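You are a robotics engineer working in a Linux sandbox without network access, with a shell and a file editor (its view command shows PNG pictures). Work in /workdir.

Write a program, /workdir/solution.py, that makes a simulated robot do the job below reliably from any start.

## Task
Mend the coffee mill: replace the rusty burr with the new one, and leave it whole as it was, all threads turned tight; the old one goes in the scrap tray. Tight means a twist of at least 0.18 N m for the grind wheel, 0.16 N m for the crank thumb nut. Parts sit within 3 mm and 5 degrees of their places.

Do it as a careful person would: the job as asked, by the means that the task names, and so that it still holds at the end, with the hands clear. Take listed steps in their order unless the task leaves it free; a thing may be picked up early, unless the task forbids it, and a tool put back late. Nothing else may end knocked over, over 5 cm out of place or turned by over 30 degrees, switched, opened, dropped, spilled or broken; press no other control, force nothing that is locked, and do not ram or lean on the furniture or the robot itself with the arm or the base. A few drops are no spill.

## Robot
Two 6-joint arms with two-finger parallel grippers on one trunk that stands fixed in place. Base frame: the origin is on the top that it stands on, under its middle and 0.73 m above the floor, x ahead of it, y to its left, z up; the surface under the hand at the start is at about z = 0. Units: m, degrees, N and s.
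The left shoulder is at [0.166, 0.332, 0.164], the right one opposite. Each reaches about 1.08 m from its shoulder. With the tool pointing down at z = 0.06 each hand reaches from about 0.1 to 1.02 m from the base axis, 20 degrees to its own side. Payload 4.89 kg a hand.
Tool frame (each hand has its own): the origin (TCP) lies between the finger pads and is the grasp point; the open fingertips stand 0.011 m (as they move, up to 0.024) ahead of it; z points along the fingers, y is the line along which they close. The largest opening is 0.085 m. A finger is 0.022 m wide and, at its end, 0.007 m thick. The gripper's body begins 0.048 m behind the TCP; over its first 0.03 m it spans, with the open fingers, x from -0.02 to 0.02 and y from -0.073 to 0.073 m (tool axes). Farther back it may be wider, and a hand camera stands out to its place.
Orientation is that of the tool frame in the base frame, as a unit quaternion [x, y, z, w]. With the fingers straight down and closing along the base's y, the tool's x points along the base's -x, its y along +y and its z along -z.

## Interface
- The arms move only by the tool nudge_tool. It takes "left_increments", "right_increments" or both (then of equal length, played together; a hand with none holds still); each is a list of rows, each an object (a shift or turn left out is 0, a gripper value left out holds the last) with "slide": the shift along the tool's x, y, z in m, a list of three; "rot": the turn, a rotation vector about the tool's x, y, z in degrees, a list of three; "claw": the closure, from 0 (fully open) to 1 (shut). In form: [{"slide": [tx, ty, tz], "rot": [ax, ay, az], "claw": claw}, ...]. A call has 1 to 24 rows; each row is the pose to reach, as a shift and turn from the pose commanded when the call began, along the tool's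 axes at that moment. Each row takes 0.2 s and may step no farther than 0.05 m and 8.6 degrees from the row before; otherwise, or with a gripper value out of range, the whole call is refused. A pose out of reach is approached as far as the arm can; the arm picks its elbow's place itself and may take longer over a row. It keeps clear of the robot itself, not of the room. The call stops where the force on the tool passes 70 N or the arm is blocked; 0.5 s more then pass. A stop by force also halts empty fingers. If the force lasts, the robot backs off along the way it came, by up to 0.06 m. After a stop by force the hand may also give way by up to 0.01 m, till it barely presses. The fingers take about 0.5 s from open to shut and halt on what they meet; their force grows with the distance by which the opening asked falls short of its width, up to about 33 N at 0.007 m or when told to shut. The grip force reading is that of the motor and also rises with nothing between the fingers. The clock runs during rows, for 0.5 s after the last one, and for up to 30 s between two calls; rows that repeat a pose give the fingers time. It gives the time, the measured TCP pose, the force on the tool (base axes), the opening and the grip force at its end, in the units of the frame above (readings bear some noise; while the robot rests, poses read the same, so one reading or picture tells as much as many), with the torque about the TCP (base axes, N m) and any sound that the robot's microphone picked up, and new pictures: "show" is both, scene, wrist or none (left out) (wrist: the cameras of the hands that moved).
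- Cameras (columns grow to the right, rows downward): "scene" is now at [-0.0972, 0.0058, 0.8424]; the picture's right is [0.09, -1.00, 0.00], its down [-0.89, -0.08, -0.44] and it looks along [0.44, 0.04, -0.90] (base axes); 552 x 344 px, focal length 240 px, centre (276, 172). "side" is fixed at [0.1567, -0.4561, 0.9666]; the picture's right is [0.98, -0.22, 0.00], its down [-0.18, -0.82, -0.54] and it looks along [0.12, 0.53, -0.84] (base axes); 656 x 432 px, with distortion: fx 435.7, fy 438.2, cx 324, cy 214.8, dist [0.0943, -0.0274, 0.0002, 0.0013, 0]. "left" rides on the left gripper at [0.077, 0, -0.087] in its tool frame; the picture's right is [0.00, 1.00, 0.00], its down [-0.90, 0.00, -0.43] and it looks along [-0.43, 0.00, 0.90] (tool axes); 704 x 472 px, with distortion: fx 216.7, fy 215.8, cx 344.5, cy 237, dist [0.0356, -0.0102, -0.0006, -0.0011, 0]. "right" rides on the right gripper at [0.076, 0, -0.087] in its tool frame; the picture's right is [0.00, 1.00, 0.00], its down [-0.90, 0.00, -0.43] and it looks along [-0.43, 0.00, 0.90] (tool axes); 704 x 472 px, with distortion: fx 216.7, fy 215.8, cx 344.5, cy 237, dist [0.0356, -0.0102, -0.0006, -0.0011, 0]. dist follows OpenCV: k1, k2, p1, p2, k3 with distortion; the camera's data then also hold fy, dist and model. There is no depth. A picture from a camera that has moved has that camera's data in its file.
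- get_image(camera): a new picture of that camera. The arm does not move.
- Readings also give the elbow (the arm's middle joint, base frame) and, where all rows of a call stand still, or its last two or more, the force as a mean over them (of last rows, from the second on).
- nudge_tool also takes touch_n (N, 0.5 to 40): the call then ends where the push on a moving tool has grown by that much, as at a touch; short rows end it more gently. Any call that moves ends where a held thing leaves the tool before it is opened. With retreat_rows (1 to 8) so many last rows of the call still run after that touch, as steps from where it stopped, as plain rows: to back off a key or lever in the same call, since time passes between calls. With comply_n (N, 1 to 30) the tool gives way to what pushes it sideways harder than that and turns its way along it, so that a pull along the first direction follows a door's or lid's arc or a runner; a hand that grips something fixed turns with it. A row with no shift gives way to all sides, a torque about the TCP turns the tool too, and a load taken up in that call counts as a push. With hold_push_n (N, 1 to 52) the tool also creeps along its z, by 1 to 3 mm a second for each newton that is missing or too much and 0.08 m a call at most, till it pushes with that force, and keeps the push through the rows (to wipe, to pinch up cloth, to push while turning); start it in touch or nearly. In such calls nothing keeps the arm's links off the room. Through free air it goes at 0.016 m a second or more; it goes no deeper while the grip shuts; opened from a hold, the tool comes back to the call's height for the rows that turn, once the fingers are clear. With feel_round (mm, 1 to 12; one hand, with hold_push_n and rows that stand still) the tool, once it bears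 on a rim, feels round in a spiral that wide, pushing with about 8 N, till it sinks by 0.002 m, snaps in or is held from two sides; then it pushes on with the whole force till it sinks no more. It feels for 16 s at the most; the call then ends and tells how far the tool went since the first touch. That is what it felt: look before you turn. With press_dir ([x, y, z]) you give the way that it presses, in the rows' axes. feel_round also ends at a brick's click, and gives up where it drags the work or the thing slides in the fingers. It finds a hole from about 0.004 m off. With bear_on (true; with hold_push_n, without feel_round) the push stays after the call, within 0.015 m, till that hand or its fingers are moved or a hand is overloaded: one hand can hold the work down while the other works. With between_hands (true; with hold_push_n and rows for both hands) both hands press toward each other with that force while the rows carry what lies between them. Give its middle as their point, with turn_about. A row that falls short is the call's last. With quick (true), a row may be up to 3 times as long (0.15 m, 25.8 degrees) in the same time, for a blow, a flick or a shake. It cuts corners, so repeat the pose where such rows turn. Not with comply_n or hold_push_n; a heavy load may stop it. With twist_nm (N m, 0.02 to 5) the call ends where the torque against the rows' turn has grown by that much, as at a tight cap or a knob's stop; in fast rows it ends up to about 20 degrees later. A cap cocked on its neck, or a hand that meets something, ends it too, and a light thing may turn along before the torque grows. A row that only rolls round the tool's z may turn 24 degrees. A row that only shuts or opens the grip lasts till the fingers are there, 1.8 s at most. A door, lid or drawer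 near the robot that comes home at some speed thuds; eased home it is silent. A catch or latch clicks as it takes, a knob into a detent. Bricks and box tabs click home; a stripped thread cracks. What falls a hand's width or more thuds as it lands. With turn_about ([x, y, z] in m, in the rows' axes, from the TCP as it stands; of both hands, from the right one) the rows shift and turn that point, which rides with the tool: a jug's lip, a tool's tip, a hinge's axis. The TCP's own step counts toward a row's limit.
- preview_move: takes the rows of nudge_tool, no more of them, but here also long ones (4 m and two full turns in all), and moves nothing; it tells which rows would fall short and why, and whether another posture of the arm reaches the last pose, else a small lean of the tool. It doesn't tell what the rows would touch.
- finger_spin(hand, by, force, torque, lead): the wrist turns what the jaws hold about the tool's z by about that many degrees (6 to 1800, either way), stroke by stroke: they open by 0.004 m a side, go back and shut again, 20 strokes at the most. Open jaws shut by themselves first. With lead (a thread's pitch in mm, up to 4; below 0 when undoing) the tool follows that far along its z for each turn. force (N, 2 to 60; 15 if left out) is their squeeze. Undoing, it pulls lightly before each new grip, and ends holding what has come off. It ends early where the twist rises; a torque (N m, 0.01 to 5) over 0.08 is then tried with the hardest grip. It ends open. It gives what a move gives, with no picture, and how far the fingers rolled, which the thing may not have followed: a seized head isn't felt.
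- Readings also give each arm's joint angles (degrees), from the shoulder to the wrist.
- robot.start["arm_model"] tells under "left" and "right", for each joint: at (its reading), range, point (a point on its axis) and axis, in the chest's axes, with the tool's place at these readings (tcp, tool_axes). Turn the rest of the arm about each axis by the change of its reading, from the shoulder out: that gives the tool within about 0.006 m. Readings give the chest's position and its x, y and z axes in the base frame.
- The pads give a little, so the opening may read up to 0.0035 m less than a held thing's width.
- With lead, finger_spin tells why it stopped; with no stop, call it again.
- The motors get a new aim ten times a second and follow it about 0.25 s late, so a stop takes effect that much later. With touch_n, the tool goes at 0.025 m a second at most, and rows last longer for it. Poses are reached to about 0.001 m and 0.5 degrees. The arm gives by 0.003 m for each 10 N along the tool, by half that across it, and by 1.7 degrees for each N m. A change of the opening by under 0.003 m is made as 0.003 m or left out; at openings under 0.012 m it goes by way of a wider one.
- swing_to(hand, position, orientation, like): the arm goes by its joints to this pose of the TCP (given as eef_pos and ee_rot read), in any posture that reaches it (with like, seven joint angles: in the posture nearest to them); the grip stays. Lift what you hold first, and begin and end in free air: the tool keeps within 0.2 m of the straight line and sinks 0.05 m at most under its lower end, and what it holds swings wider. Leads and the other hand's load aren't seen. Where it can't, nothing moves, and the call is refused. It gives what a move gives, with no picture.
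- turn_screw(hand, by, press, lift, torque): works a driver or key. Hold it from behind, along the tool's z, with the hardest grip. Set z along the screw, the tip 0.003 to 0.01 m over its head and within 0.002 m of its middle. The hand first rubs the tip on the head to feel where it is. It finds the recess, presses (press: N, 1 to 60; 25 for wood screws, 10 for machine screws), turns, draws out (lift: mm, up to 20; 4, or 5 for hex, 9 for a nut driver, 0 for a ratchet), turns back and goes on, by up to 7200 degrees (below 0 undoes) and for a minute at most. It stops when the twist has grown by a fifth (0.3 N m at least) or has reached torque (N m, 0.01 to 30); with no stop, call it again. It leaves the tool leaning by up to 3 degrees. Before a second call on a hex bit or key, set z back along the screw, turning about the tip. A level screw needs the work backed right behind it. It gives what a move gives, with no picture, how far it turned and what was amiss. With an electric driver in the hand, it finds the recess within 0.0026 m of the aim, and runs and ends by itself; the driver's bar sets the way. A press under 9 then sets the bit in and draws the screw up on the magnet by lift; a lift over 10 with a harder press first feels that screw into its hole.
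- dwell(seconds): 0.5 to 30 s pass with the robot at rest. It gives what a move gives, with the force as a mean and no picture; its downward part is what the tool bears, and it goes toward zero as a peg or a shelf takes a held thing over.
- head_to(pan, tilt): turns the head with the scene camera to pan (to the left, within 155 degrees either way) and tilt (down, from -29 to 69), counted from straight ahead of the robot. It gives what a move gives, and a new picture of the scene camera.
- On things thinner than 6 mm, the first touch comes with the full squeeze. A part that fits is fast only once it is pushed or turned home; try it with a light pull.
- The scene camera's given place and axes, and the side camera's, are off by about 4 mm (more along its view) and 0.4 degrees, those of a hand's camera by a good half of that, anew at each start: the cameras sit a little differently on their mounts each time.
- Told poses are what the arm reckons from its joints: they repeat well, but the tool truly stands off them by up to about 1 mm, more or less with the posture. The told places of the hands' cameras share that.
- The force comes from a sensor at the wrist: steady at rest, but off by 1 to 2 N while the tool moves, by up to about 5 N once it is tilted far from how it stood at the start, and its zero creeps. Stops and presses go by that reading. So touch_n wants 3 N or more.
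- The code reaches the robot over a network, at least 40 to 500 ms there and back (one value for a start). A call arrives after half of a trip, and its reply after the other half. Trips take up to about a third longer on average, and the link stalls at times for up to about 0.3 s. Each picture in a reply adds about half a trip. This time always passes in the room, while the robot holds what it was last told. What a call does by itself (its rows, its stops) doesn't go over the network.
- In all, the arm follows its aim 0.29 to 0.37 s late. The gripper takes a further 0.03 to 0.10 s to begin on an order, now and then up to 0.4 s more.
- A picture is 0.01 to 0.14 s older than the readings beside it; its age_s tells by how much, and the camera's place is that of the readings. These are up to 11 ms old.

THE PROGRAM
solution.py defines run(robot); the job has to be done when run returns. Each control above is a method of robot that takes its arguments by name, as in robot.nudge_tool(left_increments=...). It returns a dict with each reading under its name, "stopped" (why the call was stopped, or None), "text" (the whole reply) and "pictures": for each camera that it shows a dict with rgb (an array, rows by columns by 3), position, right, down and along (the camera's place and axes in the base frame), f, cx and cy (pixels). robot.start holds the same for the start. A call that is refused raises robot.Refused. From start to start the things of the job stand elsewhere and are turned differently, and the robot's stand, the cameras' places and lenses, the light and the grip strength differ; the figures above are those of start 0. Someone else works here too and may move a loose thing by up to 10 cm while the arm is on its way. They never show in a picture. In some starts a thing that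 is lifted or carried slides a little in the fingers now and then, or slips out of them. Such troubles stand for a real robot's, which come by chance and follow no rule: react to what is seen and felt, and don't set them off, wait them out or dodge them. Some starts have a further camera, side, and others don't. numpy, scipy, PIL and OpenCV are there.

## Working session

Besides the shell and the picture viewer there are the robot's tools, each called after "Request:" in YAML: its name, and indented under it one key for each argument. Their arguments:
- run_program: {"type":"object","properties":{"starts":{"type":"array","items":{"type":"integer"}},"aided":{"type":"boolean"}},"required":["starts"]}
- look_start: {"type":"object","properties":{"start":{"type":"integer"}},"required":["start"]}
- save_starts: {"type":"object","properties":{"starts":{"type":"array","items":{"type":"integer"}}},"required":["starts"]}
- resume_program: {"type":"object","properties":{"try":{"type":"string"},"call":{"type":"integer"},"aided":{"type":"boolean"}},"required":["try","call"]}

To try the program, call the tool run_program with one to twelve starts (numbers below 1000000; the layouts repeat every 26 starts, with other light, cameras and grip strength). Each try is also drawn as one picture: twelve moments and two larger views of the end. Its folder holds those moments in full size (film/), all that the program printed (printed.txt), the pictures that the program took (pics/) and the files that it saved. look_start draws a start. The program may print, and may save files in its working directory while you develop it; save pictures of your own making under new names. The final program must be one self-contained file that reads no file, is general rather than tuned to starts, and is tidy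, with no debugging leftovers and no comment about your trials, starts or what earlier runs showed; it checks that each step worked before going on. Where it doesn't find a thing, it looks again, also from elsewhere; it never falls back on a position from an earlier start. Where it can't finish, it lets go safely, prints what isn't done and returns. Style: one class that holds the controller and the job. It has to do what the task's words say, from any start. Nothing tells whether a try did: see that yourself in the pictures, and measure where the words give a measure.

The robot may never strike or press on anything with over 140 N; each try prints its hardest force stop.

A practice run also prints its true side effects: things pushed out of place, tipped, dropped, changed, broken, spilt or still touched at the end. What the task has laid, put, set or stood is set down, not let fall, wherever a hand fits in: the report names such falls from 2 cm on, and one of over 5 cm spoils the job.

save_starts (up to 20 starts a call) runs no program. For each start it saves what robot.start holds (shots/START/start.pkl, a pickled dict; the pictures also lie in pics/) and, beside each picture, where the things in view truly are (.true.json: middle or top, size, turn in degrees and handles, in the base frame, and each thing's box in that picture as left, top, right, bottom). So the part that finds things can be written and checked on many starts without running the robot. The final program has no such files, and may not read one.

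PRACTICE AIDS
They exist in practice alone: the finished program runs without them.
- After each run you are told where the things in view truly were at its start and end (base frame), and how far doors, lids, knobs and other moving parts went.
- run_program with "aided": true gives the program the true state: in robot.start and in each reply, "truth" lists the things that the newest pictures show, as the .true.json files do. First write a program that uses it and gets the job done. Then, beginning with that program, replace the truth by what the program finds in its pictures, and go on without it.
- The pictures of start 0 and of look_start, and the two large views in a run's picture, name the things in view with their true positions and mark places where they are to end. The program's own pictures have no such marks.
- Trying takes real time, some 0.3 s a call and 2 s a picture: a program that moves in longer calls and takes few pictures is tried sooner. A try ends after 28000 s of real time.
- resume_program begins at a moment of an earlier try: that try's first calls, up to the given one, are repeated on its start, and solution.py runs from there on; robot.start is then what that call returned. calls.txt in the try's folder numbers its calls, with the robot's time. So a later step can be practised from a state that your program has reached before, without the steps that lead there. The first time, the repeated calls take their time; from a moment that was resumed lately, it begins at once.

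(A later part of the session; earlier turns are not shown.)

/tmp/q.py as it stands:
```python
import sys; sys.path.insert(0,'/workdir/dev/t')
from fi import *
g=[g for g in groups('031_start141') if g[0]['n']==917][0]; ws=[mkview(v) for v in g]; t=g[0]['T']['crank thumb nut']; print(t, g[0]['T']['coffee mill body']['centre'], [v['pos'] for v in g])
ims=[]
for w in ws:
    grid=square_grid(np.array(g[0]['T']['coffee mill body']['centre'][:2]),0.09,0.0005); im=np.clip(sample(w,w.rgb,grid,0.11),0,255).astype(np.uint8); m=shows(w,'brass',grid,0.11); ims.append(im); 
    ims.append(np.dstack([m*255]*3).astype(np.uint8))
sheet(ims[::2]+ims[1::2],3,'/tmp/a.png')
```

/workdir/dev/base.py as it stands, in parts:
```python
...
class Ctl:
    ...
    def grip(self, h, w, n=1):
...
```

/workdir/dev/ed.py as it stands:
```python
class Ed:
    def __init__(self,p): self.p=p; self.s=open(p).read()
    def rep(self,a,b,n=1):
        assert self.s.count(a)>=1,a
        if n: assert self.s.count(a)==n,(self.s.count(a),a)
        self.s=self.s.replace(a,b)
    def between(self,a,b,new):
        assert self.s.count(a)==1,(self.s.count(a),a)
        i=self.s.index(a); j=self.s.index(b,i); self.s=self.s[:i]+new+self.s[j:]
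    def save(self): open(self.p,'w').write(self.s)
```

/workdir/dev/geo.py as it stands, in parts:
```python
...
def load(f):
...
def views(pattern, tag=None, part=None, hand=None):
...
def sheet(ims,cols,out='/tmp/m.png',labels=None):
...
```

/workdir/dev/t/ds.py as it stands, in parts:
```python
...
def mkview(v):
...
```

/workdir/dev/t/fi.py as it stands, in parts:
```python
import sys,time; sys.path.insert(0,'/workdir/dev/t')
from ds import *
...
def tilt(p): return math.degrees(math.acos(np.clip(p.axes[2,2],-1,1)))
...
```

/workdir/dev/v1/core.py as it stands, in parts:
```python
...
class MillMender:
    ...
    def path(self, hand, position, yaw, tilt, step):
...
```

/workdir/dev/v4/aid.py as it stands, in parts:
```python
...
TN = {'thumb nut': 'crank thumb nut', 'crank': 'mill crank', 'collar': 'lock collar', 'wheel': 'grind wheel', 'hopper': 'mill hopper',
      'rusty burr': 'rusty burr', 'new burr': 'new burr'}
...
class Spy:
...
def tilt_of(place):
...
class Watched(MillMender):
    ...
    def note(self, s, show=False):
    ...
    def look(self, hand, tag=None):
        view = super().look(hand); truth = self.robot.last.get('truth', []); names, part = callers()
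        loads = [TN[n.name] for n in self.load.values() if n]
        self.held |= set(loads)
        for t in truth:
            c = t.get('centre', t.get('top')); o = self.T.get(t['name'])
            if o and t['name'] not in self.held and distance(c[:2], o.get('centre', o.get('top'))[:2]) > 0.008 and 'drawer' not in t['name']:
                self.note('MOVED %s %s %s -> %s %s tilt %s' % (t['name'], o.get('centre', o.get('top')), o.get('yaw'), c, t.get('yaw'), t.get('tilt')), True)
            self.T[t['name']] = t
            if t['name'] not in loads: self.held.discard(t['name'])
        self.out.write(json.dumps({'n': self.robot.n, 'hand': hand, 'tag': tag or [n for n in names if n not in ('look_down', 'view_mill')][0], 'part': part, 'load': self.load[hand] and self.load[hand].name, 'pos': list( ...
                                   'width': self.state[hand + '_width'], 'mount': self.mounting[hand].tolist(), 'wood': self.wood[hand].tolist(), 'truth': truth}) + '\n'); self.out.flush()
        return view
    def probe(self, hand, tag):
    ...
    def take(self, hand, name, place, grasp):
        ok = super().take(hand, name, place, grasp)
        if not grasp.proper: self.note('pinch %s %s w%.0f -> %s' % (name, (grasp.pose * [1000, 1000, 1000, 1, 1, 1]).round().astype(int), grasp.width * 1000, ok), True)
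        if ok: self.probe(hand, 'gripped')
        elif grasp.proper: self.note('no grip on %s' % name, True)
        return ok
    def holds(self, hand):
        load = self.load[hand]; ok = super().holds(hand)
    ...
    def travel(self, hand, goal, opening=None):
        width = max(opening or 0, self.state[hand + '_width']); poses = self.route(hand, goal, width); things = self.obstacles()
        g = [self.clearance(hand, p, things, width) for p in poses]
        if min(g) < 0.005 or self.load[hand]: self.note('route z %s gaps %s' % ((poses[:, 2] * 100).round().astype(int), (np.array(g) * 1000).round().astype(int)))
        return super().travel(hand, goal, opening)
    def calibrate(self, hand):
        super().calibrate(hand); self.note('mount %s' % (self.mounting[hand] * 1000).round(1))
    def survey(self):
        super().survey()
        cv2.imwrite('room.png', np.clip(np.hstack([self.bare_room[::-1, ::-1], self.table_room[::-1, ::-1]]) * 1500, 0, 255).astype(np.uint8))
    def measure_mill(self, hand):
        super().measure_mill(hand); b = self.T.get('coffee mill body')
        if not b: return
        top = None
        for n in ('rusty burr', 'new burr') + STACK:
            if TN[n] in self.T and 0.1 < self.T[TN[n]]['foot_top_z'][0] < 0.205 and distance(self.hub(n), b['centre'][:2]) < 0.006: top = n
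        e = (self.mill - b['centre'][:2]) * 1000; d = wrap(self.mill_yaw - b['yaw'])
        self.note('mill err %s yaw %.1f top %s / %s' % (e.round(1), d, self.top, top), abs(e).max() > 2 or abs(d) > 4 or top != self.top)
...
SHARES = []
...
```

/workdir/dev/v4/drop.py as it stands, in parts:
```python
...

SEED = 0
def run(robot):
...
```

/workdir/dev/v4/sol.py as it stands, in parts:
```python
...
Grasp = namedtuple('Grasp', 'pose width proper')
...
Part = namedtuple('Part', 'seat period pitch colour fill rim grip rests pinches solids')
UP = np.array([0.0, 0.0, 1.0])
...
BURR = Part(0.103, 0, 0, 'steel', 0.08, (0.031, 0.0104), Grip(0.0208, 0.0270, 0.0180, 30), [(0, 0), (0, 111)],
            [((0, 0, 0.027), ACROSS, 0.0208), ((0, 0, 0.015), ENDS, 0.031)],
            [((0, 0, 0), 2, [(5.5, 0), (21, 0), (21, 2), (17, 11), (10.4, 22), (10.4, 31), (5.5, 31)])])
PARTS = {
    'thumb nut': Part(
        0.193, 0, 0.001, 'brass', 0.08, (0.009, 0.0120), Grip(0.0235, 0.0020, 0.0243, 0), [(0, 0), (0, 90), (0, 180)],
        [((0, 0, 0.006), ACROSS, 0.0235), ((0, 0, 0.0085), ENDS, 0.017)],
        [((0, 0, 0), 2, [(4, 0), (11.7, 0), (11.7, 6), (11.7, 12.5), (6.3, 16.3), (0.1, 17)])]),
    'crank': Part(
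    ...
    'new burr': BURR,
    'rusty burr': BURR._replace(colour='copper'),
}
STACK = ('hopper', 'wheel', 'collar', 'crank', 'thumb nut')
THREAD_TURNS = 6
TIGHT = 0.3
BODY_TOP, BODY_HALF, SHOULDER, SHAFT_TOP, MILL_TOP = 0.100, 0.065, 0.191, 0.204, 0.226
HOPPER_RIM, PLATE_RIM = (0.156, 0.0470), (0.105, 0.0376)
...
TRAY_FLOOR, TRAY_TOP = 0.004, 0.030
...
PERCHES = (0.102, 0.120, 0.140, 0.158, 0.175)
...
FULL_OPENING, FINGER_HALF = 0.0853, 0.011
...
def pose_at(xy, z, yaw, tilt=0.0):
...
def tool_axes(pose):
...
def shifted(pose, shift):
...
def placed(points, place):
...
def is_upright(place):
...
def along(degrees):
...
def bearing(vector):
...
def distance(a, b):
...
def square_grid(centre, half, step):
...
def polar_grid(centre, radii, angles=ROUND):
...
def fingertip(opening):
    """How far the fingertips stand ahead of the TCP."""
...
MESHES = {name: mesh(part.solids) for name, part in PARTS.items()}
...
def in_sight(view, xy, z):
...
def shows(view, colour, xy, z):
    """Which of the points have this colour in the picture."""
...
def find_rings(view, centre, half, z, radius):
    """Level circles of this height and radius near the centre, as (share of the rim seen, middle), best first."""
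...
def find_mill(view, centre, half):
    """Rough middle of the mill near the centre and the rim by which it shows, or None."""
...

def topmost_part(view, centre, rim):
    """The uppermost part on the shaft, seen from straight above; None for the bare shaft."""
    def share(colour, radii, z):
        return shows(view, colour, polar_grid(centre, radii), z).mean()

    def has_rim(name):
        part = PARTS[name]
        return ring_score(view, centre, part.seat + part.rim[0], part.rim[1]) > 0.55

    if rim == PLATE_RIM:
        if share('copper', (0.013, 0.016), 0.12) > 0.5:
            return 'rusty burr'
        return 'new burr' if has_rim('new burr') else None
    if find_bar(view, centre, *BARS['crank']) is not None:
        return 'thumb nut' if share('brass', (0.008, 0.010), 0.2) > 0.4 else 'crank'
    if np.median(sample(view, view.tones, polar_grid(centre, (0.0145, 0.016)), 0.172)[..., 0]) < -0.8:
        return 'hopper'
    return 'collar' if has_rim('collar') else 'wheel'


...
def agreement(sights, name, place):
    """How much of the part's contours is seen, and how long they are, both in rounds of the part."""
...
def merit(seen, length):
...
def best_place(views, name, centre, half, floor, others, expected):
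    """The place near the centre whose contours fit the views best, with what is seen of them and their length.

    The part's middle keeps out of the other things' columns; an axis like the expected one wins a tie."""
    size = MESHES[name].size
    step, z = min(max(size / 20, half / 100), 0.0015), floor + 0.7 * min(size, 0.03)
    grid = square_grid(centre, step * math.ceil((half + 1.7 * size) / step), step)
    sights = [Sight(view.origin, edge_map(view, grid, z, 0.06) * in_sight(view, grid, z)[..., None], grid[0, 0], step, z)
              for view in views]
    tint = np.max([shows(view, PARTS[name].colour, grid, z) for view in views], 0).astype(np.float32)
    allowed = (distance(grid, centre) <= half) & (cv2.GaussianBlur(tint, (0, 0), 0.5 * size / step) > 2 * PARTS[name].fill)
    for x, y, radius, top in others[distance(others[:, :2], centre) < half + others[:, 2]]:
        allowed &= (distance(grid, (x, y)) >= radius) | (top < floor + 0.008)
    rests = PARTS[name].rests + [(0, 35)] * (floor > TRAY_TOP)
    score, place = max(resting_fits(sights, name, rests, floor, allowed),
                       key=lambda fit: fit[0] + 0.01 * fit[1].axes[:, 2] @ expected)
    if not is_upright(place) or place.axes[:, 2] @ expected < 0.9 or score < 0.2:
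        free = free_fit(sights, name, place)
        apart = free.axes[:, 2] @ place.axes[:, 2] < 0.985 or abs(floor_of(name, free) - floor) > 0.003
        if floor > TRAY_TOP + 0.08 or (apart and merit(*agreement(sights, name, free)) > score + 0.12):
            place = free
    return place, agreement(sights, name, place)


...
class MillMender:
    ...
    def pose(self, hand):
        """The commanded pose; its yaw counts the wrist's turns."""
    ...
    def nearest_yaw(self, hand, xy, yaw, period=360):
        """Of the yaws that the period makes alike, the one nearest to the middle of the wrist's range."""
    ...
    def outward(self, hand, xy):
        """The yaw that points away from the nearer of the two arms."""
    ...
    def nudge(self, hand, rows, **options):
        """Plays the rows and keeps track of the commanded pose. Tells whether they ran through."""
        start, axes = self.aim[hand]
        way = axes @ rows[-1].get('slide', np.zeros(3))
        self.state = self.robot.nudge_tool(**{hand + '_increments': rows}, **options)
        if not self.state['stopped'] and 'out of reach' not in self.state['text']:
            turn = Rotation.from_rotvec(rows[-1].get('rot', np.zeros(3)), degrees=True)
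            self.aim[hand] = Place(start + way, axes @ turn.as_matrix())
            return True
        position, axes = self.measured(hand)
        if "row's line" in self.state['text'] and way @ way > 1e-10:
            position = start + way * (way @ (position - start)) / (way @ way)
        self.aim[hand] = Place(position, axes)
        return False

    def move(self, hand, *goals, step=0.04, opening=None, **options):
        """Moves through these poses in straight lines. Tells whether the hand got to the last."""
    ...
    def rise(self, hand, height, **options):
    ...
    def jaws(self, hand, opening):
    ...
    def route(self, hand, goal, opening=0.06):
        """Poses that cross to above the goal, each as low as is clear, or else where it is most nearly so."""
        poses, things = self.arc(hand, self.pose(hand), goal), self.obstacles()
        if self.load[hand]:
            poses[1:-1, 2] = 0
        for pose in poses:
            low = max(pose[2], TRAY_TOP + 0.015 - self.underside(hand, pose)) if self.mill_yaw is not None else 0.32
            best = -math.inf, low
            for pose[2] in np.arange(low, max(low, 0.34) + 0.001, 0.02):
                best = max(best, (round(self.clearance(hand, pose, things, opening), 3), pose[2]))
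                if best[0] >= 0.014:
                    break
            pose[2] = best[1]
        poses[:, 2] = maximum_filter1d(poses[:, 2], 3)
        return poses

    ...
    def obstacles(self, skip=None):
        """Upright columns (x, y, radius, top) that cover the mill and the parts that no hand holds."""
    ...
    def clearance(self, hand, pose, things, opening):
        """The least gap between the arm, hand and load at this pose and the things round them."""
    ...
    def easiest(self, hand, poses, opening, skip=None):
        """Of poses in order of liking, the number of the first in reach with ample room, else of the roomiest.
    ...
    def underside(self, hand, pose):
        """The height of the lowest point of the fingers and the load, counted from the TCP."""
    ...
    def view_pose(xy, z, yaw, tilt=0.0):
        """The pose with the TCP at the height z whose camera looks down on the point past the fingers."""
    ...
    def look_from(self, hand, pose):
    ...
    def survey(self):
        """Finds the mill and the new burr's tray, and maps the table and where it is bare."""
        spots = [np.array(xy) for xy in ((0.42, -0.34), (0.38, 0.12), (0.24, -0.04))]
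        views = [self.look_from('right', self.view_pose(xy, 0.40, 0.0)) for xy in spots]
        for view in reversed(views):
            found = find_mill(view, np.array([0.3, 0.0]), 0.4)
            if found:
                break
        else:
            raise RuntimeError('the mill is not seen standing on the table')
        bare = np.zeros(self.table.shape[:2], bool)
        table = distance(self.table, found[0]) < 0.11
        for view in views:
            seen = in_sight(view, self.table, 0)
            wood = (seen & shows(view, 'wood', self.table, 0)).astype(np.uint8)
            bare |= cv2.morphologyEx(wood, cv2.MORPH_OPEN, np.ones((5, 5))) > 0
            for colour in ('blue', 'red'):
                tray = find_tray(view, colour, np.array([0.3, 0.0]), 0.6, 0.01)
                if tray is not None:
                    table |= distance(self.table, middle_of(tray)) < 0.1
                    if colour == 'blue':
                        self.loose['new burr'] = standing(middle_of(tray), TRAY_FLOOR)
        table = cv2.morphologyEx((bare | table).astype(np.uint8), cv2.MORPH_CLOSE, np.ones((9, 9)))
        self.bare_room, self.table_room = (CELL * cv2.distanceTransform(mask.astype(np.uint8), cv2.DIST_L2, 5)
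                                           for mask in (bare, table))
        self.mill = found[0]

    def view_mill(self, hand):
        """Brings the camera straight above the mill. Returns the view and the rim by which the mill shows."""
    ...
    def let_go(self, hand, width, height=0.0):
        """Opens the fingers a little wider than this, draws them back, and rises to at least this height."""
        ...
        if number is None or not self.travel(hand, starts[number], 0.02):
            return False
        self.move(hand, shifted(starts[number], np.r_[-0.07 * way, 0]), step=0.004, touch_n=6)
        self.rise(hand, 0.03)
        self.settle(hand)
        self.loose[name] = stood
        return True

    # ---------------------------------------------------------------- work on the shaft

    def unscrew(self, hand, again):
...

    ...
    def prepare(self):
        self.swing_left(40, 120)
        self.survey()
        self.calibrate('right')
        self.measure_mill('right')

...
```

View /tmp/a.png

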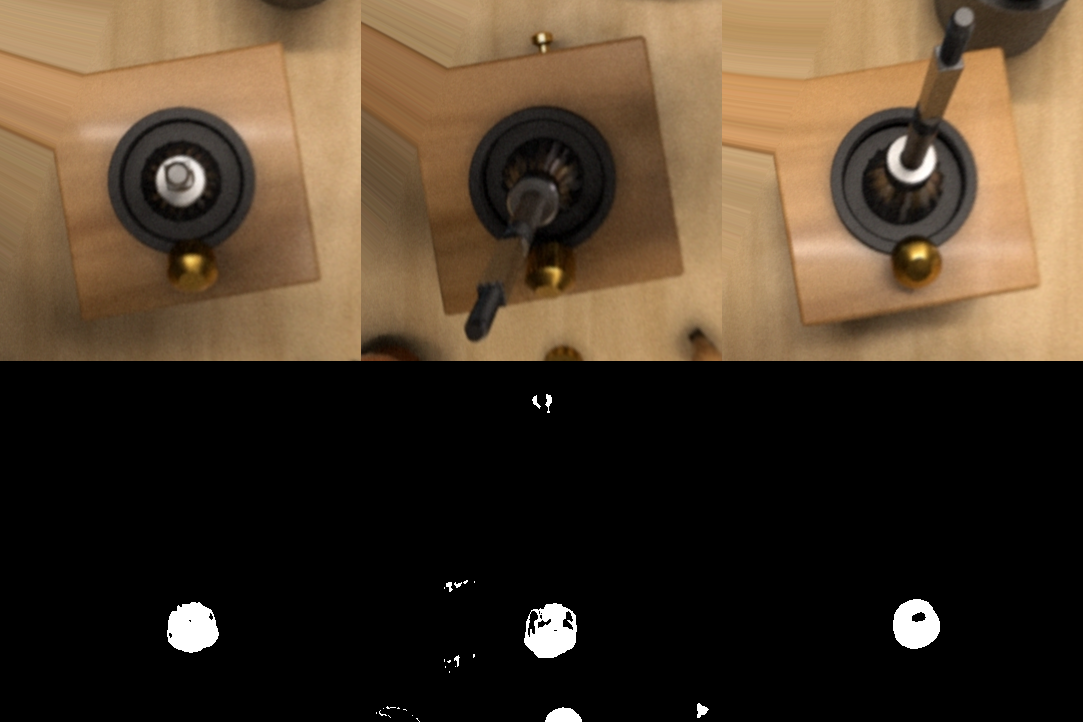

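```bash
cd /workdir; sed -i 's/tint = np.max(\[shows/tint = np.median([shows/' dev/v4/sol.py; cat >> /tmp/q.py <<'E'
import sol
_f=sol.free_fit
def ff(s,n,p):
    q=_f(s,n,p)
    for x in (p,q): print('   ',((placed(MESHES[n].middle,x)-t['centre'])*1000).round(1),round(tilt(x)),np.round(agreement(s,n,x),2),end='')
    print(); return q
sol.free_fit=ff
for f in PERCHES: p,a=best_place(ws,'thumb nut',np.array([0.191,-0.09]),0.08,f,np.zeros((0,4)),np.zeros(3))
E
python /tmp/q.py
```

```text
{'name': 'crank thumb nut', 'centre': [0.233, -0.085, 0.116], 'size': [0.024, 0.023, 0.017], 'yaw': -21.0, 'tilt': 30, 'foot_top_z': [0.101, 0.131]} [0.191, -0.09, 0.102] [[0.2213, -0.0176, 0.1962], [0.156, 0.0086, 0.1963], [0.2857, -0.0438, 0.1962]]
    [ 2.   0.6 -0.3] 35 [0.96 2.01]    [0.6 0.6 0.1] 29 [1.31 2.06]
    [ 2.  -1.8 12.5] 0 [0.58 2.12]    [-0.6  0.4 -2. ] 25 [1.33 1.92]
    [-17.2   4.6  35.7] 90 [0.34 1.87]    [-17.4   3.8  31.8] 87 [0.56 1.68]
    [-142.  -105.    53.7] 90 [0.   2.55]    [-142.  -105.    53.7] 90 [0.   2.55]
    [-142.  -105.    70.7] 90 [0.   2.82]    [-142.  -105.    70.7] 90 [0.   2.82]
```

```bash
cd /workdir; python dev/t/fi.py high '031_start141' '031_start135' | cut -c1-150; python dev/t/fi.py all '028_start133' '028_start136' | cut -c1-150
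```

```text
start141 539 thumb nut err [-17.4  -2.4  58.9] tilt 94/46 share 0.47 col 0.00 14.4s ['-0.48', '-0.17', '-0.18', '-0.09', '0.08']
start141 917 thumb nut err [-0.6  0.5 -2.2] tilt 25/30 share 0.69 col 0.88 14.3s ['0.03', '0.52', '-0.14', '-1.16', '-1.29']
start141 926 thumb nut err [ 0.5  0.7 -6.9] tilt 167/30 share 0.72 col 0.85 14.2s ['0.57', '0.11', '-0.25', '-1.06', '-1.17']
start141 944 thumb nut err [-1.   0.2 -1.8] tilt 13/30 share 0.70 col 0.94 14.6s ['0.60', '0.11', '-0.20', '-1.06', '-1.17']
start141 962 thumb nut err [-0.3  0.3 -1.4] tilt 16/30 share 0.71 col 0.93 14.4s ['0.62', '0.12', '-0.09', '-1.06', '-1.17']
start135 159 collar err [-0.8  1.4 -1.3] tilt 4/0 share 0.81 col 0.88 14.5s ['0.05', '0.33', '0.31', '0.73', '-0.17']
start135 168 collar err [-0.9  1.2 -1.4] tilt 2/0 share 0.86 col 0.82 13.8s ['-0.36', '-0.02', '0.90', '0.79', '-0.16']
start133 168 hopper err [ 1. -2.  0.] tilt 0/0 share 0.86 col 0.52 2.4s 
start133 217 rusty burr err [-0.2  0.8 -0.5] tilt 0/0 share 0.76 col 0.97 0.6s 
start133 231 new burr err [ 0.9 -0.2 -0.5] tilt 0/0 share 0.80 col 0.90 0.6s 
start133 261 hopper err [ 1. -2.  0.] tilt 0/0 share 0.84 col 0.51 2.4s 
start133 302 wheel err [ 0.6 -0.3 -0.5] tilt 0/0 share 0.83 col 1.00 0.7s 
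start133 364 collar err [ 0.6 -0.6 -0.5] tilt 0/0 share 0.76 col 1.00 0.8s 
start133 413 crank err [ 2.5 -0.5 -0.2] tilt 0/0 share 0.60 col 0.80 6.5s 
start133 445 thumb nut err [ 1.1  0.5 -0.5] tilt 0/0 share 0.87 col 0.72 0.8s 
start133 497 thumb nut err [ 0.5 -0.7 -0.5] tilt 0/0 share 0.89 col 0.69 0.9s 
start136 205 rusty burr err [-1.2 -0.2 -0.5] tilt 0/0 share 0.78 col 1.00 0.7s 
start136 219 new burr err [ 0.9 -1.3 -0.5] tilt 0/0 share 0.75 col 0.87 0.6s 
start136 248 hopper err [ 1. -2.  0.] tilt 0/0 share 0.82 col 0.52 2.4s 
start136 278 wheel err [ 1.5 -1.1 -0.5] tilt 0/0 share 0.78 col 1.00 0.7s 
start136 339 collar err [ 1.2 -1.1 -0.5] tilt 0/0 share 0.74 col 0.98 0.8s 
start136 371 crank err [ 1.  -0.5 -0.3] tilt 0/0 share 0.55 col 0.75 6.6s 
start136 403 thumb nut err [ 1.1 -0.7 -0.5] tilt 0/0 share 0.92 col 0.64 0.8s 
```

```bash
cd /workdir; python - <<'E'
import sys; sys.path.insert(0,'/workdir/dev')
from ed import Ed
e=Ed('/workdir/dev/v4/sol.py')
e.rep("if floor > TRAY_TOP + 0.08 or (apart","if floor > TRAY_TOP or (apart")
e.rep("    if not is_upright(place) or place.axes[:, 2] @ expected < 0.9 or score < 0.2:","    if floor > TRAY_TOP or place.axes[:, 2] @ expected < 0.99 or score < 0.2:")
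e.save()
d=Ed('/workdir/dev/v4/drop.py')
d.between("            poses = self.route(","            return False",'''            poses = self.route(hand, goal, self.state[hand + '_width']); fine = [poses[0]]
            for p in poses[1:]:
                fine += list(np.linspace(fine[-1], p, 2 + int(distance(p[:3], fine[-1][:3]) / 0.036))[1:])
            poses = fine; k = self.rng.integers(1, max(2, len(poses) - 1))
            if self.rng.random() < NEARBY: k = self.rng.integers(0, 2) + (len(poses) - 3) * (distance(goal[:2], self.mill) < 0.05); k = max(k, 1)
            self.move(hand, poses[0])
            if k > 6: self.move(hand, *poses[1:k - 3], step=0.046)
            rows = self.rows(hand, poses[k - 3 if k > 6 else 1:k + 2]); rows[-min(2, len(rows))]['claw'] = 1 - (load.width + 0.025) / FULL_OPENING
            self.nudge(hand, rows); self.jaws(hand, 0)
''')
d.rep("SEED = 0","SEED, NEARBY = 1, 0.4")
d.save()
E
cat dev/v4/sol.py dev/v4/aid.py dev/v4/drop.py > solution.py; python -c "import solution"; python -m pyflakes dev/v4/sol.py 2>&1 | head
```

```text
python3.13: No module named pyflakes
```

Request:
run_program:
  starts: [142,143,144,145]
  aided: true

```text
start 142: the program ran to its end; ended at 14 s after 8 calls; force stops 0; side effects: none; picture: runs/033_start142/film.png
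truly, at the start (base frame, m): coffee mill body middle [0.175, -0.085, 0.102], turned -128.0 degrees; new burr middle [0.258, -0.265, 0.02], turned -88.0 degrees; mill hopper middle [0.175, -0.085, 0.133], turned -128.0 degrees; mill crank middle [0.145, -0.124, 0.203], turned -128.0 degrees; grind wheel middle [0.175, -0.085, 0.168], turned -128.0 degrees; crank thumb nut middle [0.175, -0.085, 0.201], turned -128.0 degrees; rusty burr middle [0.175, -0.085, 0.119], turned -128.0 degrees; cmill scrap top [0.256, 0.449, 0.004], turned -66.0 degrees; coffee mill leaflet middle [0.656, 0.158, 0.133], turned -89.0 degrees
truly, at the end (base frame, m): coffee mill body middle [0.175, -0.085, 0.102], turned -128.0 degrees; new burr middle [0.258, -0.265, 0.02], turned -88.0 degrees; mill hopper middle [0.175, -0.085, 0.133], turned -128.0 degrees; lock collar middle [0.175, -0.085, 0.176], turned -128.0 degrees; mill crank middle [0.145, -0.124, 0.203], turned -128.0 degrees; grind wheel middle [0.175, -0.085, 0.168], turned -128.0 degrees; crank thumb nut middle [0.175, -0.085, 0.201], turned -128.0 degrees; rusty burr middle [0.175, -0.085, 0.119], turned -128.0 degrees; cmill scrap top [0.256, 0.449, 0.004], turned -66.0 degrees; coffee mill drawer middle [0.159, -0.072, 0.028], slid to 0.0 (shut 0.0, open 0.06); blue parts tray middle [0.258, -0.265, 0.006], turned -88.0 degrees
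truly, parts that move: coffee mill drawer slides from 0 (shut) to 60 (open) mm: 0 at the start, 0 to 0 on the way, 0 at the end
Stopped because the mill is not seen standing on the table. Not done: find the mill; take the thumb nut off; take the crank off; take the collar off; take the wheel off; take the hopper off; put the rusty burr in the scrap tray; measure the bare mill; put the new burr on; put the hopper on; put the wheel on; put the collar on; put the crank on; put the thumb nut on.

start 143: the program ran to its end; ended at 483 s after 248 calls; force stops 0; side effects: none; picture: runs/033_start143/film.png
truly, at the start (base frame, m): coffee mill body middle [0.223, -0.15, 0.102], turned -86.0 degrees; new burr middle [0.237, -0.413, 0.02], turned -78.0 degrees; mill hopper middle [0.223, -0.15, 0.133], turned -86.0 degrees; lock collar middle [0.223, -0.15, 0.176], turned -86.0 degrees; mill crank middle [0.227, -0.2, 0.203], turned -86.0 degrees; grind wheel middle [0.223, -0.15, 0.168], turned -86.0 degrees; crank thumb nut middle [0.223, -0.15, 0.201], turned -86.0 degrees; rusty burr middle [0.223, -0.15, 0.119], turned -86.0 degrees; cmill scrap top [0.234, 0.247, 0.004], turned -104.0 degrees; coffee mill leaflet middle [0.621, -0.101, 0.133], turned -94.0 degrees; blue parts tray middle [0.237, -0.413, 0.006], turned -78.0 degrees
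truly, at the end (base frame, m): coffee mill body middle [0.228, -0.147, 0.102], turned -79.0 degrees; new burr middle [0.237, -0.413, 0.02], turned -78.0 degrees; mill hopper middle [0.399, -0.3, 0.03], turned 178.0 degrees; lock collar middle [0.398, -0.08, 0.005], turned -61.0 degrees; mill crank middle [0.437, -0.458, 0.023], turned 154.0 degrees; grind wheel middle [0.339, 0.081, 0.005], turned 171.0 degrees; crank thumb nut middle [0.369, 0.0, 0.009], turned -90.0 degrees; rusty burr middle [0.24, 0.24, 0.02], turned 173.0 degrees; cmill scrap top [0.234, 0.247, 0.004], turned -104.0 degrees; scrap tray middle [0.234, 0.247, 0.015], turned -104.0 degrees; coffee mill drawer middle [0.207, -0.151, 0.028], slid to 0.0 (shut 0.0, open 0.06); blue parts tray middle [0.237, -0.413, 0.006], turned -78.0 degrees; coffee mill leaflet middle [0.621, -0.101, 0.133], turned -94.0 degrees
truly, parts that move: coffee mill drawer slides from 0 (shut) to 60 (open) mm: 0 at the start, 0 to 0 on the way, 0 at the end
73 MOVED crank thumb nut [0.223, -0.15, 0.201] -86.0 -> [0.369, 0.0, 0.009] -90.0 tilt 0
88 MOVED mill crank [0.228, -0.2, 0.2] -85.0 -> [0.437, -0.458, 0.023] 154.0 tilt 0
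103 MOVED lock collar [0.225, -0.149, 0.177] -85.0 -> [0.398, -0.08, 0.005] -61.0 tilt 0
139 LOST wheel at [ 0.24  -0.152  0.25 ] in ['set_down', 'lay_aside']
160 MOVED grind wheel [0.226, -0.148, 0.177] 82.0 -> [0.339, 0.081, 0.005] 171.0 tilt 0
176 MOVED mill hopper [0.227, -0.147, 0.133] -79.0 -> [0.399, -0.3, 0.03] 178.0 tilt 0
212 LOST rusty burr at [ 0.226 -0.107  0.268] in ['travel', 'find_scrap_tray']
^^^
  File "solution.py", line 985, in <genexpr>
    place, (seen, length) = max((best_place(views, name, xy, half, floor, others, expected) for floor in floors),
                                 ~~~~~~~~~~^^^^^^^^^^^^^^^^^^^^^^^^^^^^^^^^^^^^^^^^^^^^^^^^
  File "solution.py", line 1550, in best_place
    place, share = _best_place(*a); SHARES.append('%.2f/%.0f' % (share[0] / share[1], tilt_of(place))); return place, share
                   ~~~~~~~~~~~^^^^
  File "solution.py", line 509, in best_place
    rests = PARTS[name].rests + [(0, 35)] * (floor > TRAY_TOP)
                                ~~~~~~~~~~^~~~~~~~~~~~~~~~~~~~
TypeError: can't multiply sequence by non-int of type 'numpy.bool'

start 144: the program ran to its end; ended at 268 s after 149 calls; force stops 0; side effects: none; picture: runs/033_start144/film.png
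truly, at the start (base frame, m): coffee mill body middle [0.28, 0.192, 0.102], turned -42.0 degrees; new burr middle [0.225, -0.252, 0.02], turned -95.0 degrees; mill hopper middle [0.28, 0.192, 0.133], turned -42.0 degrees; lock collar middle [0.28, 0.192, 0.176], turned -42.0 degrees; mill crank middle [0.317, 0.159, 0.203], turned -42.0 degrees; grind wheel middle [0.28, 0.192, 0.168], turned -42.0 degrees; crank thumb nut middle [0.28, 0.192, 0.201], turned -42.0 degrees; rusty burr middle [0.28, 0.192, 0.119], turned -42.0 degrees; cmill scrap top [0.246, 0.453, 0.004], turned -101.0 degrees; scrap tray middle [0.246, 0.453, 0.015], turned -101.0 degrees
truly, at the end (base frame, m): coffee mill body middle [0.28, 0.19, 0.102], turned -41.0 degrees; new burr middle [0.225, -0.252, 0.02], turned -95.0 degrees; mill hopper middle [0.28, 0.19, 0.133], turned -41.0 degrees; lock collar middle [0.28, 0.19, 0.177], turned -39.0 degrees; mill crank middle [0.452, -0.057, 0.013], turned 120.0 degrees; grind wheel middle [0.28, 0.19, 0.168], turned -39.0 degrees; crank thumb nut middle [0.315, 0.053, 0.011], turned -95.0 degrees; rusty burr middle [0.28, 0.19, 0.119], turned -41.0 degrees; cmill scrap top [0.246, 0.453, 0.004], turned -101.0 degrees; coffee mill drawer middle [0.266, 0.175, 0.028], slid to 0.0 (shut 0.0, open 0.06); coffee mill leaflet middle [0.63, 0.177, 0.133], turned -83.0 degrees; scrap tray middle [0.246, 0.453, 0.015], turned -101.0 degrees; blue parts tray middle [0.225, -0.252, 0.006], turned -95.0 degrees
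truly, parts that move: coffee mill drawer slides from 0 (shut) to 60 (open) mm: 0 at the start, 0 to 0 on the way, 0 at the end
! 65 thumb nut travel<set_down<lay_aside heard: thud
66 LOST thumb nut at [0.332 0.048 0.098] in ['set_down', 'lay_aside']
69 MOVED crank thumb nut [0.28, 0.192, 0.201] -42.0 -> [0.315, 0.053, 0.011] -95.0 tilt 90
84 found thumb nut at [0.316 0.052] err [ 0.5 -1.2] yaw 0.0 floor 0.000/-0.003 tilt 90/90 calls 15
! 97 crank travel<set_down<lay_aside heard: thud, thud
98 LOST crank at [0.291 0.14  0.232] in ['set_down', 'lay_aside']
102 MOVED mill crank [0.318, 0.158, 0.2] -41.0 -> [0.452, -0.057, 0.013] 120.0 tilt 75
^^^
  File "solution.py", line 985, in <genexpr>
    place, (seen, length) = max((best_place(views, name, xy, half, floor, others, expected) for floor in floors),
                                 ~~~~~~~~~~^^^^^^^^^^^^^^^^^^^^^^^^^^^^^^^^^^^^^^^^^^^^^^^^
  File "solution.py", line 1550, in best_place
    place, share = _best_place(*a); SHARES.append('%.2f/%.0f' % (share[0] / share[1], tilt_of(place))); return place, share
                   ~~~~~~~~~~~^^^^
  File "solution.py", line 509, in best_place
    rests = PARTS[name].rests + [(0, 35)] * (floor > TRAY_TOP)
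                                ~~~~~~~~~~^~~~~~~~~~~~~~~~~~~~
TypeError: can't multiply sequence by non-int of type 'numpy.bool'

start 145: the program ran to its end; ended at 501 s after 279 calls; force stops 0; side effects: none; picture: runs/033_start145/film.png
truly, at the start (base frame, m): coffee mill body middle [0.23, -0.087, 0.102], turned -45.0 degrees; new burr middle [0.221, -0.327, 0.02], turned -110.0 degrees; mill hopper middle [0.23, -0.087, 0.133], turned -45.0 degrees; lock collar middle [0.23, -0.087, 0.176], turned -45.0 degrees; mill crank middle [0.265, -0.122, 0.203], turned -45.0 degrees; grind wheel middle [0.23, -0.087, 0.168], turned -45.0 degrees; crank thumb nut middle [0.23, -0.087, 0.201], turned -45.0 degrees; rusty burr middle [0.23, -0.087, 0.119], turned -45.0 degrees; cmill scrap top [0.266, 0.463, 0.004], turned -73.0 degrees
truly, at the end (base frame, m): coffee mill body middle [0.23, -0.087, 0.102], turned -44.0 degrees; new burr middle [0.221, -0.327, 0.02], turned -110.0 degrees; mill hopper middle [0.429, -0.32, 0.03], turned -3.0 degrees; lock collar middle [0.262, 0.033, 0.005], turned -39.0 degrees; mill crank middle [0.451, -0.189, 0.023], turned 13.0 degrees; grind wheel middle [0.29, 0.11, 0.005], turned -46.0 degrees; crank thumb nut middle [0.36, 0.05, 0.009], turned -56.0 degrees; rusty burr middle [0.277, 0.461, 0.02], turned -90.0 degrees; cmill scrap top [0.266, 0.463, 0.004], turned -73.0 degrees; scrap tray middle [0.266, 0.463, 0.015], turned -73.0 degrees; coffee mill leaflet middle [0.633, 0.096, 0.133], turned -82.0 degrees; blue parts tray middle [0.221, -0.327, 0.006], turned -110.0 degrees
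truly, parts that move: coffee mill drawer slides from 0 (shut) to 60 (open) mm: 0 at the start, 0 to 0 on the way, 0 at the end
73 MOVED crank thumb nut [0.23, -0.087, 0.201] -45.0 -> [0.36, 0.05, 0.009] -56.0 tilt 0
88 MOVED mill crank [0.266, -0.123, 0.2] -45.0 -> [0.451, -0.189, 0.023] 13.0 tilt 0
! 97 collar travel<set_down<lay_aside heard: thud
98 LOST collar at [0.264 0.065 0.131] in ['set_down', 'lay_aside']
101 MOVED lock collar [0.23, -0.087, 0.177] -45.0 -> [0.262, 0.033, 0.005] -39.0 tilt 0
162 MOVED grind wheel [0.23, -0.087, 0.168] -45.0 -> [0.29, 0.11, 0.005] -46.0 tilt 0
! 171 hopper travel<set_down<lay_aside heard: thud
172 LOST hopper at [ 0.279 -0.115  0.296] in ['set_down', 'lay_aside']
193 MOVED mill hopper [0.23, -0.087, 0.133] -46.0 -> [0.429, -0.32, 0.03] -3.0 tilt 0
242 LOST rusty burr at [ 0.275 -0.04   0.268] in ['travel', 'find_scrap_tray']
^^^
  File "solution.py", line 985, in <genexpr>
    place, (seen, length) = max((best_place(views, name, xy, half, floor, others, expected) for floor in floors),
                                 ~~~~~~~~~~^^^^^^^^^^^^^^^^^^^^^^^^^^^^^^^^^^^^^^^^^^^^^^^^
  File "solution.py", line 1550, in best_place
    place, share = _best_place(*a); SHARES.append('%.2f/%.0f' % (share[0] / share[1], tilt_of(place))); return place, share
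                   ~~~~~~~~~~~^^^^
  File "solution.py", line 509, in best_place
    rests = PARTS[name].rests + [(0, 35)] * (floor > TRAY_TOP)
                                ~~~~~~~~~~^~~~~~~~~~~~~~~~~~~~
TypeError: can't multiply sequence by non-int of type 'numpy.bool'
```

```bash
cd /workdir; python - <<'E'
import sys; sys.path.insert(0,'/workdir/dev')
from ed import Ed
e=Ed('/workdir/dev/v4/sol.py')
e.rep("rests = PARTS[name].rests + [(0, 35)] * (floor > TRAY_TOP)","rests = PARTS[name].rests + ([(0, 35)] if floor > TRAY_TOP else [])")
e.save()
sys.path.insert(0,'/workdir/dev/t')
from ds import *
ims=[]
for v in views('033_start142'):
    w=mkview(v); im=np.clip(w.rgb,0,255).astype(np.uint8)[:300]; ims.append(im)
    r=find_rings(w,np.array([0.3,0.0]),0.4,*HOPPER_RIM)[:3]
    print([(round(float(s),2),xy.round(3),shows(w,'copper',polar_grid(xy,(0.03,0.04)),0.156).mean().round(2)) for s,xy in r], w.origin, v['wood'])
sheet(ims,2,'/tmp/a.png')
E
```

```text
[] [ 0.42 -0.34  0.41] [5.130655765533447, 0.1385800838470459, 0.26840925216674805]
[(0.33, array([0.3 , 0.32]), np.float64(0.08))] [0.38 0.12 0.41] [5.130655765533447, 0.1385800838470459, 0.26840925216674805]
[(0.56, array([ 0.18, -0.09]), np.float64(0.86)), (0.48, array([ 0.19, -0.09]), np.float64(0.59)), (0.44, array([0.26, 0.26]), np.float64(0.17))] [ 0.24 -0.04  0.41] [5.130655765533447, 0.1385800838470459, 0.26840925216674805]
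```

View /tmp/a.png

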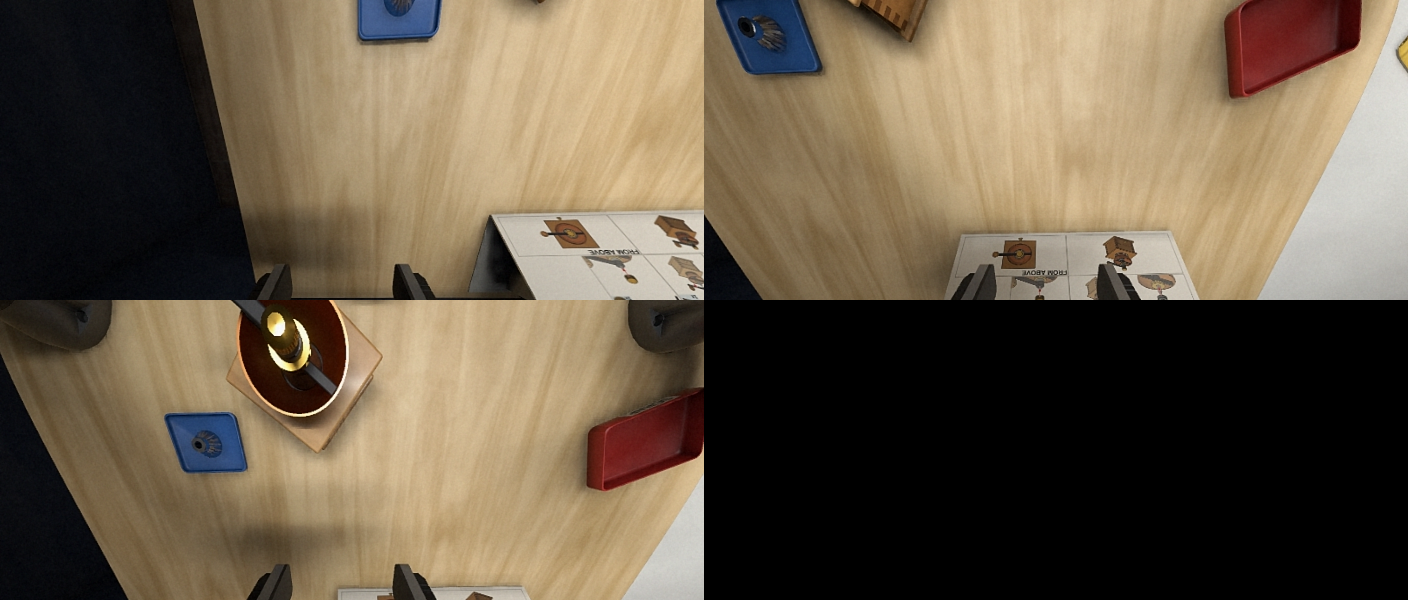

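```bash
cd /workdir; python - <<'E'
import sys; sys.path.insert(0,'/workdir/dev')
from ed import Ed
e=Ed('/workdir/dev/v4/sol.py')
e.rep("low = max(pose[2], TRAY_TOP + 0.015 - self.underside(hand, pose)) if self.mill_yaw is not None else 0.32","low = max(pose[2], TRAY_TOP + 0.015 - self.underside(hand, pose), 0.32 * (self.mill_yaw is None))")
e.rep("""    'rusty burr': BURR._replace(colour='copper'),
""","""    'rusty burr': BURR._replace(colour='copper'),
    'mill': Part(
        0, 0, 0, 'copper', 0.08, None, None, [(0, 91), (0, 105)], [],
        [((0, 0, 0), 2, [(63, 99), (63, 100)]), ((0, 0, 103), 2, [(29.5, 12), (38, 23), (45, 36), (48, 47), (49.3, 53), (47, 53)]),
         ((0, 0, 163), 2, [(17, 0), (17, 9), (11.4, 9), (11.4, 18)]), ((0, 0, 193), 2, [(11.7, 0), (11.7, 12.5), (6.3, 16.3)])]),
""")
e.between("    def survey(self","        bare = np.zeros(",'''    def survey(self):
        """Finds the mill and the new burr's tray, and maps the table and where it is bare. Tells whether the mill stands."""
        views, found = [], None
        for xy in ((0.42, -0.34), (0.38, 0.12), (0.24, -0.04), (0.22, -0.16), (0.22, 0.16)):
            if not found or len(views) < 3:
                views.append(self.look_from('right', self.view_pose(np.array(xy), 0.40, 0.0)))
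                found = find_mill(views[-1], np.array([0.3, 0.0]), 0.4) or found
        self.mill = found[0] if found else find_copper(views)
''')
e.rep("distance(self.table, found[0]) < 0.11","distance(self.table, self.mill) < (0.11 if found else 0.16)")
e.rep("        self.mill = found[0]\n\n","        return bool(found)\n\n")
e.rep("def topmost_part(",'''def find_copper(views):
    """The spot on the near part of the table that shows most copper."""
    grid = square_grid(np.array([0.12, 0.0]), 0.33, 0.004)
    copper = sum(shows(view, 'copper', grid, 0.06) & in_sight(view, grid, 0.06) for view in views)
    return grid.reshape(-1, 2)[cv2.GaussianBlur(copper.astype(np.float32), (0, 0), 6).argmax()]


def topmost_part(''')
e.rep('''        self.survey()
        self.calibrate('right')
''','''        for attempt in range(4):
            if self.survey():
                break
            if attempt == 3 or not self.stand_mill_up('right'):
                raise RuntimeError('the mill is not seen standing, and cannot be stood up')
        self.calibrate('right')
''')
e.rep("    # ---------------------------------------------------------------- work on the shaft",'''    def stand_mill_up(self, hand):
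        """Takes a mill that lies on its side by the thumb nut, and raises it on to its base. Tells whether it was tried."""
        yaw, width = self.outward(hand, self.mill), PARTS['thumb nut'].grip.width
        views = [self.look_from(hand, self.view_pose(self.mill + aside * along(yaw + 90), 0.23, yaw)) for aside in (0, 0.08, -0.08)]
        place, (seen, length) = best_place(views, 'mill', self.mill, 0.08, 0.0, self.obstacles(), np.zeros(3))
        nut, lean = placed(NUT_HEIGHT * UP, place), math.acos(place.axes[2, 2])
        back = bearing(-place.axes[:, 2])
        leans = np.linspace(lean, 0, 14)
        heights = np.maximum.accumulate(NUT_HEIGHT * np.cos(leans) + BODY_HALF * np.sin(leans) - BODY_TOP * np.minimum(np.cos(leans), 0))
        paths = []
        for turn, first in ((0, -30), (180, 50)):
            yaw = self.nearest_yaw(hand, nut, back + turn)
            tilts = np.clip(first - np.sign(first) * np.degrees(lean - leans), -60, 68)
            poses = [pose_at(nut[:2] + aside * along(back), nut[2] + z - heights[0], yaw, tilt)
                     for aside, z, tilt in zip(np.linspace(0, 0.08, len(leans)), heights, tilts)]
            paths.append([shifted(pose, (0.009 - fingertip(width)) * tool_axes(pose)[:, 2]) for pose in poses])
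        paths = [path for path in paths if self.clearance(hand, path[-1], self.obstacles(), width) > 0]
        number = self.easiest(hand, [path[0] for path in paths], width + 0.015) if merit(seen, length) > 0 else None
        if number is None:
            return False
        if self.take(hand, 'mill', place, Grasp(paths[number][0], width, False)):
            self.move(hand, *paths[number][1:], step=0.008)
            self.rise(hand, -0.03, step=0.002, touch_n=10)
            self.let_go(hand, width, 0.3)
        return True

    # ---------------------------------------------------------------- work on the shaft''')
e.rep("BODY_TOP, BODY_HALF, SHOULDER, SHAFT_TOP, MILL_TOP = 0.100, 0.065, 0.191, 0.204, 0.226","BODY_TOP, BODY_HALF, SHOULDER, SHAFT_TOP, NUT_HEIGHT, MILL_TOP = 0.100, 0.065, 0.191, 0.204, 0.2065, 0.226")
e.save()
a=Ed('/workdir/dev/v4/aid.py')
a.rep("    def survey(self):\n        super().survey()\n","    def survey(self):\n        ok = super().survey(); self.note('survey %s %s' % (ok, self.mill), not ok)\n")
a.rep("    def measure_mill(self","        return ok\n    def measure_mill(self")
a.rep("        if ok: self.probe(hand, 'gripped')","        if name == 'mill': self.note('mill %s %s %s; true %s' % (placed(0.2015 * UP, place).round(3), round(tilt_of(place)), SHARES, self.T.get('crank thumb nut')), True)\n        if ok: self.probe(hand, 'gripped')")
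a.rep("loads = [TN[n.name] for n in self.load.values() if n]","loads = [TN.get(n.name) for n in self.load.values() if n]")
a.save()
E
cat > dev/v4/x2.py <<'E'

def run(robot):
    try:
        w = Watched(Spy(robot)); w.prepare(); print(w.mill, w.mill_yaw, w.top)
    except Exception:
        print(traceback.format_exc()[-700:])
E
cat dev/v4/sol.py dev/v4/aid.py dev/v4/x2.py > solution.py; python -c "import solution"
```

```text
(no output)
```

Request:
run_program:
  starts: [8,60]
  aided: true

```text
start 8: the program ran to its end; ended at 34 s after 24 calls; force stops 0; side effects: none; picture: runs/034_start8/film.png
truly, at the start (base frame, m): coffee mill body middle [0.294, -0.084, 0.062], turned -178.0 degrees; new burr middle [0.26, -0.367, 0.02], turned -64.0 degrees; mill hopper middle [0.295, -0.114, 0.053], turned -178.0 degrees; lock collar middle [0.296, -0.156, 0.043], turned 180.0 degrees; mill crank middle [0.247, -0.182, 0.032], turned -179.0 degrees; grind wheel middle [0.296, -0.147, 0.045], turned -180.0 degrees; crank thumb nut middle [0.297, -0.18, 0.036], turned 179.0 degrees; cmill scrap top [0.218, 0.324, 0.004], turned -110.0 degrees; coffee mill drawer middle [0.292, -0.018, 0.101], slid to -0.0 (shut 0.0, open 0.06); coffee mill leaflet middle [0.625, -0.093, 0.133], turned -92.0 degrees
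truly, at the end (base frame, m): coffee mill body middle [0.294, -0.084, 0.062], turned -178.0 degrees; new burr middle [0.26, -0.367, 0.02], turned -64.0 degrees; mill hopper middle [0.295, -0.114, 0.053], turned -178.0 degrees; lock collar middle [0.296, -0.156, 0.043], turned 180.0 degrees; mill crank middle [0.247, -0.182, 0.032], turned -179.0 degrees; grind wheel middle [0.296, -0.147, 0.045], turned -180.0 degrees; crank thumb nut middle [0.297, -0.18, 0.036], turned 179.0 degrees; cmill scrap top [0.218, 0.324, 0.004], turned -110.0 degrees; coffee mill drawer middle [0.292, -0.018, 0.101], slid to -0.0 (shut 0.0, open 0.06); coffee mill leaflet middle [0.625, -0.093, 0.133], turned -92.0 degrees; blue parts tray middle [0.26, -0.367, 0.006], turned -64.0 degrees
truly, parts that move: coffee mill drawer slides from 0 (shut) to 60 (open) mm: -0 at the start, -0 to -0 on the way, -0 at the end
13 survey False [ 0.302 -0.126]
Traceback (most recent call last):
  File "solution.py", line 1604, in run
    w = Watched(Spy(robot)); w.prepare(); print(w.mill, w.mill_yaw, w.top)
                             ~~~~~~~~~^^
  File "solution.py", line 1415, in prepare
    raise RuntimeError('the mill is not seen standing, and cannot be stood up')
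RuntimeError: the mill is not seen standing, and cannot be stood up

start 60: the program ran to its end; ended at 38 s after 24 calls; force stops 0; side effects: none; picture: runs/034_start60/film.png
truly, at the start (base frame, m): coffee mill body middle [0.236, 0.041, 0.064], turned 161.0 degrees; new burr middle [0.26, -0.367, 0.02], turned -64.0 degrees; mill hopper middle [0.226, 0.012, 0.063], turned 160.0 degrees; lock collar middle [0.211, -0.029, 0.063], turned 160.0 degrees; mill crank middle [0.156, -0.038, 0.058], turned 160.0 degrees; grind wheel middle [0.214, -0.02, 0.063], turned 161.0 degrees; crank thumb nut middle [0.203, -0.052, 0.063], turned 160.0 degrees; rusty burr middle [0.23, 0.026, 0.063], turned 161.0 degrees; cmill scrap top [0.218, 0.324, 0.004], turned -110.0 degrees; coffee mill leaflet middle [0.625, -0.093, 0.133], turned -92.0 degrees; coffee mill drawer middle [0.261, 0.111, 0.086], slid to -0.0 (shut 0.0, open 0.06)
truly, at the end (base frame, m): coffee mill body middle [0.236, 0.041, 0.064], turned 161.0 degrees; new burr middle [0.26, -0.367, 0.02], turned -64.0 degrees; mill hopper middle [0.226, 0.012, 0.063], turned 160.0 degrees; lock collar middle [0.211, -0.029, 0.063], turned 160.0 degrees; mill crank middle [0.156, -0.038, 0.059], turned 160.0 degrees; grind wheel middle [0.214, -0.02, 0.063], turned 161.0 degrees; crank thumb nut middle [0.203, -0.052, 0.063], turned 160.0 degrees; cmill scrap top [0.218, 0.324, 0.004], turned -110.0 degrees; coffee mill drawer middle [0.261, 0.111, 0.086], slid to -0.0 (shut 0.0, open 0.06); blue parts tray middle [0.26, -0.367, 0.006], turned -64.0 degrees; coffee mill leaflet middle [0.625, -0.093, 0.133], turned -92.0 degrees
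truly, parts that move: coffee mill drawer slides from 0 (shut) to 60 (open) mm: -0 at the start, -0 to -0 on the way, -0 at the end
13 survey False [0.238 0.006]
Traceback (most recent call last):
  File "solution.py", line 1604, in run
    w = Watched(Spy(robot)); w.prepare(); print(w.mill, w.mill_yaw, w.top)
                             ~~~~~~~~~^^
  File "solution.py", line 1415, in prepare
    raise RuntimeError('the mill is not seen standing, and cannot be stood up')
RuntimeError: the mill is not seen standing, and cannot be stood up
```

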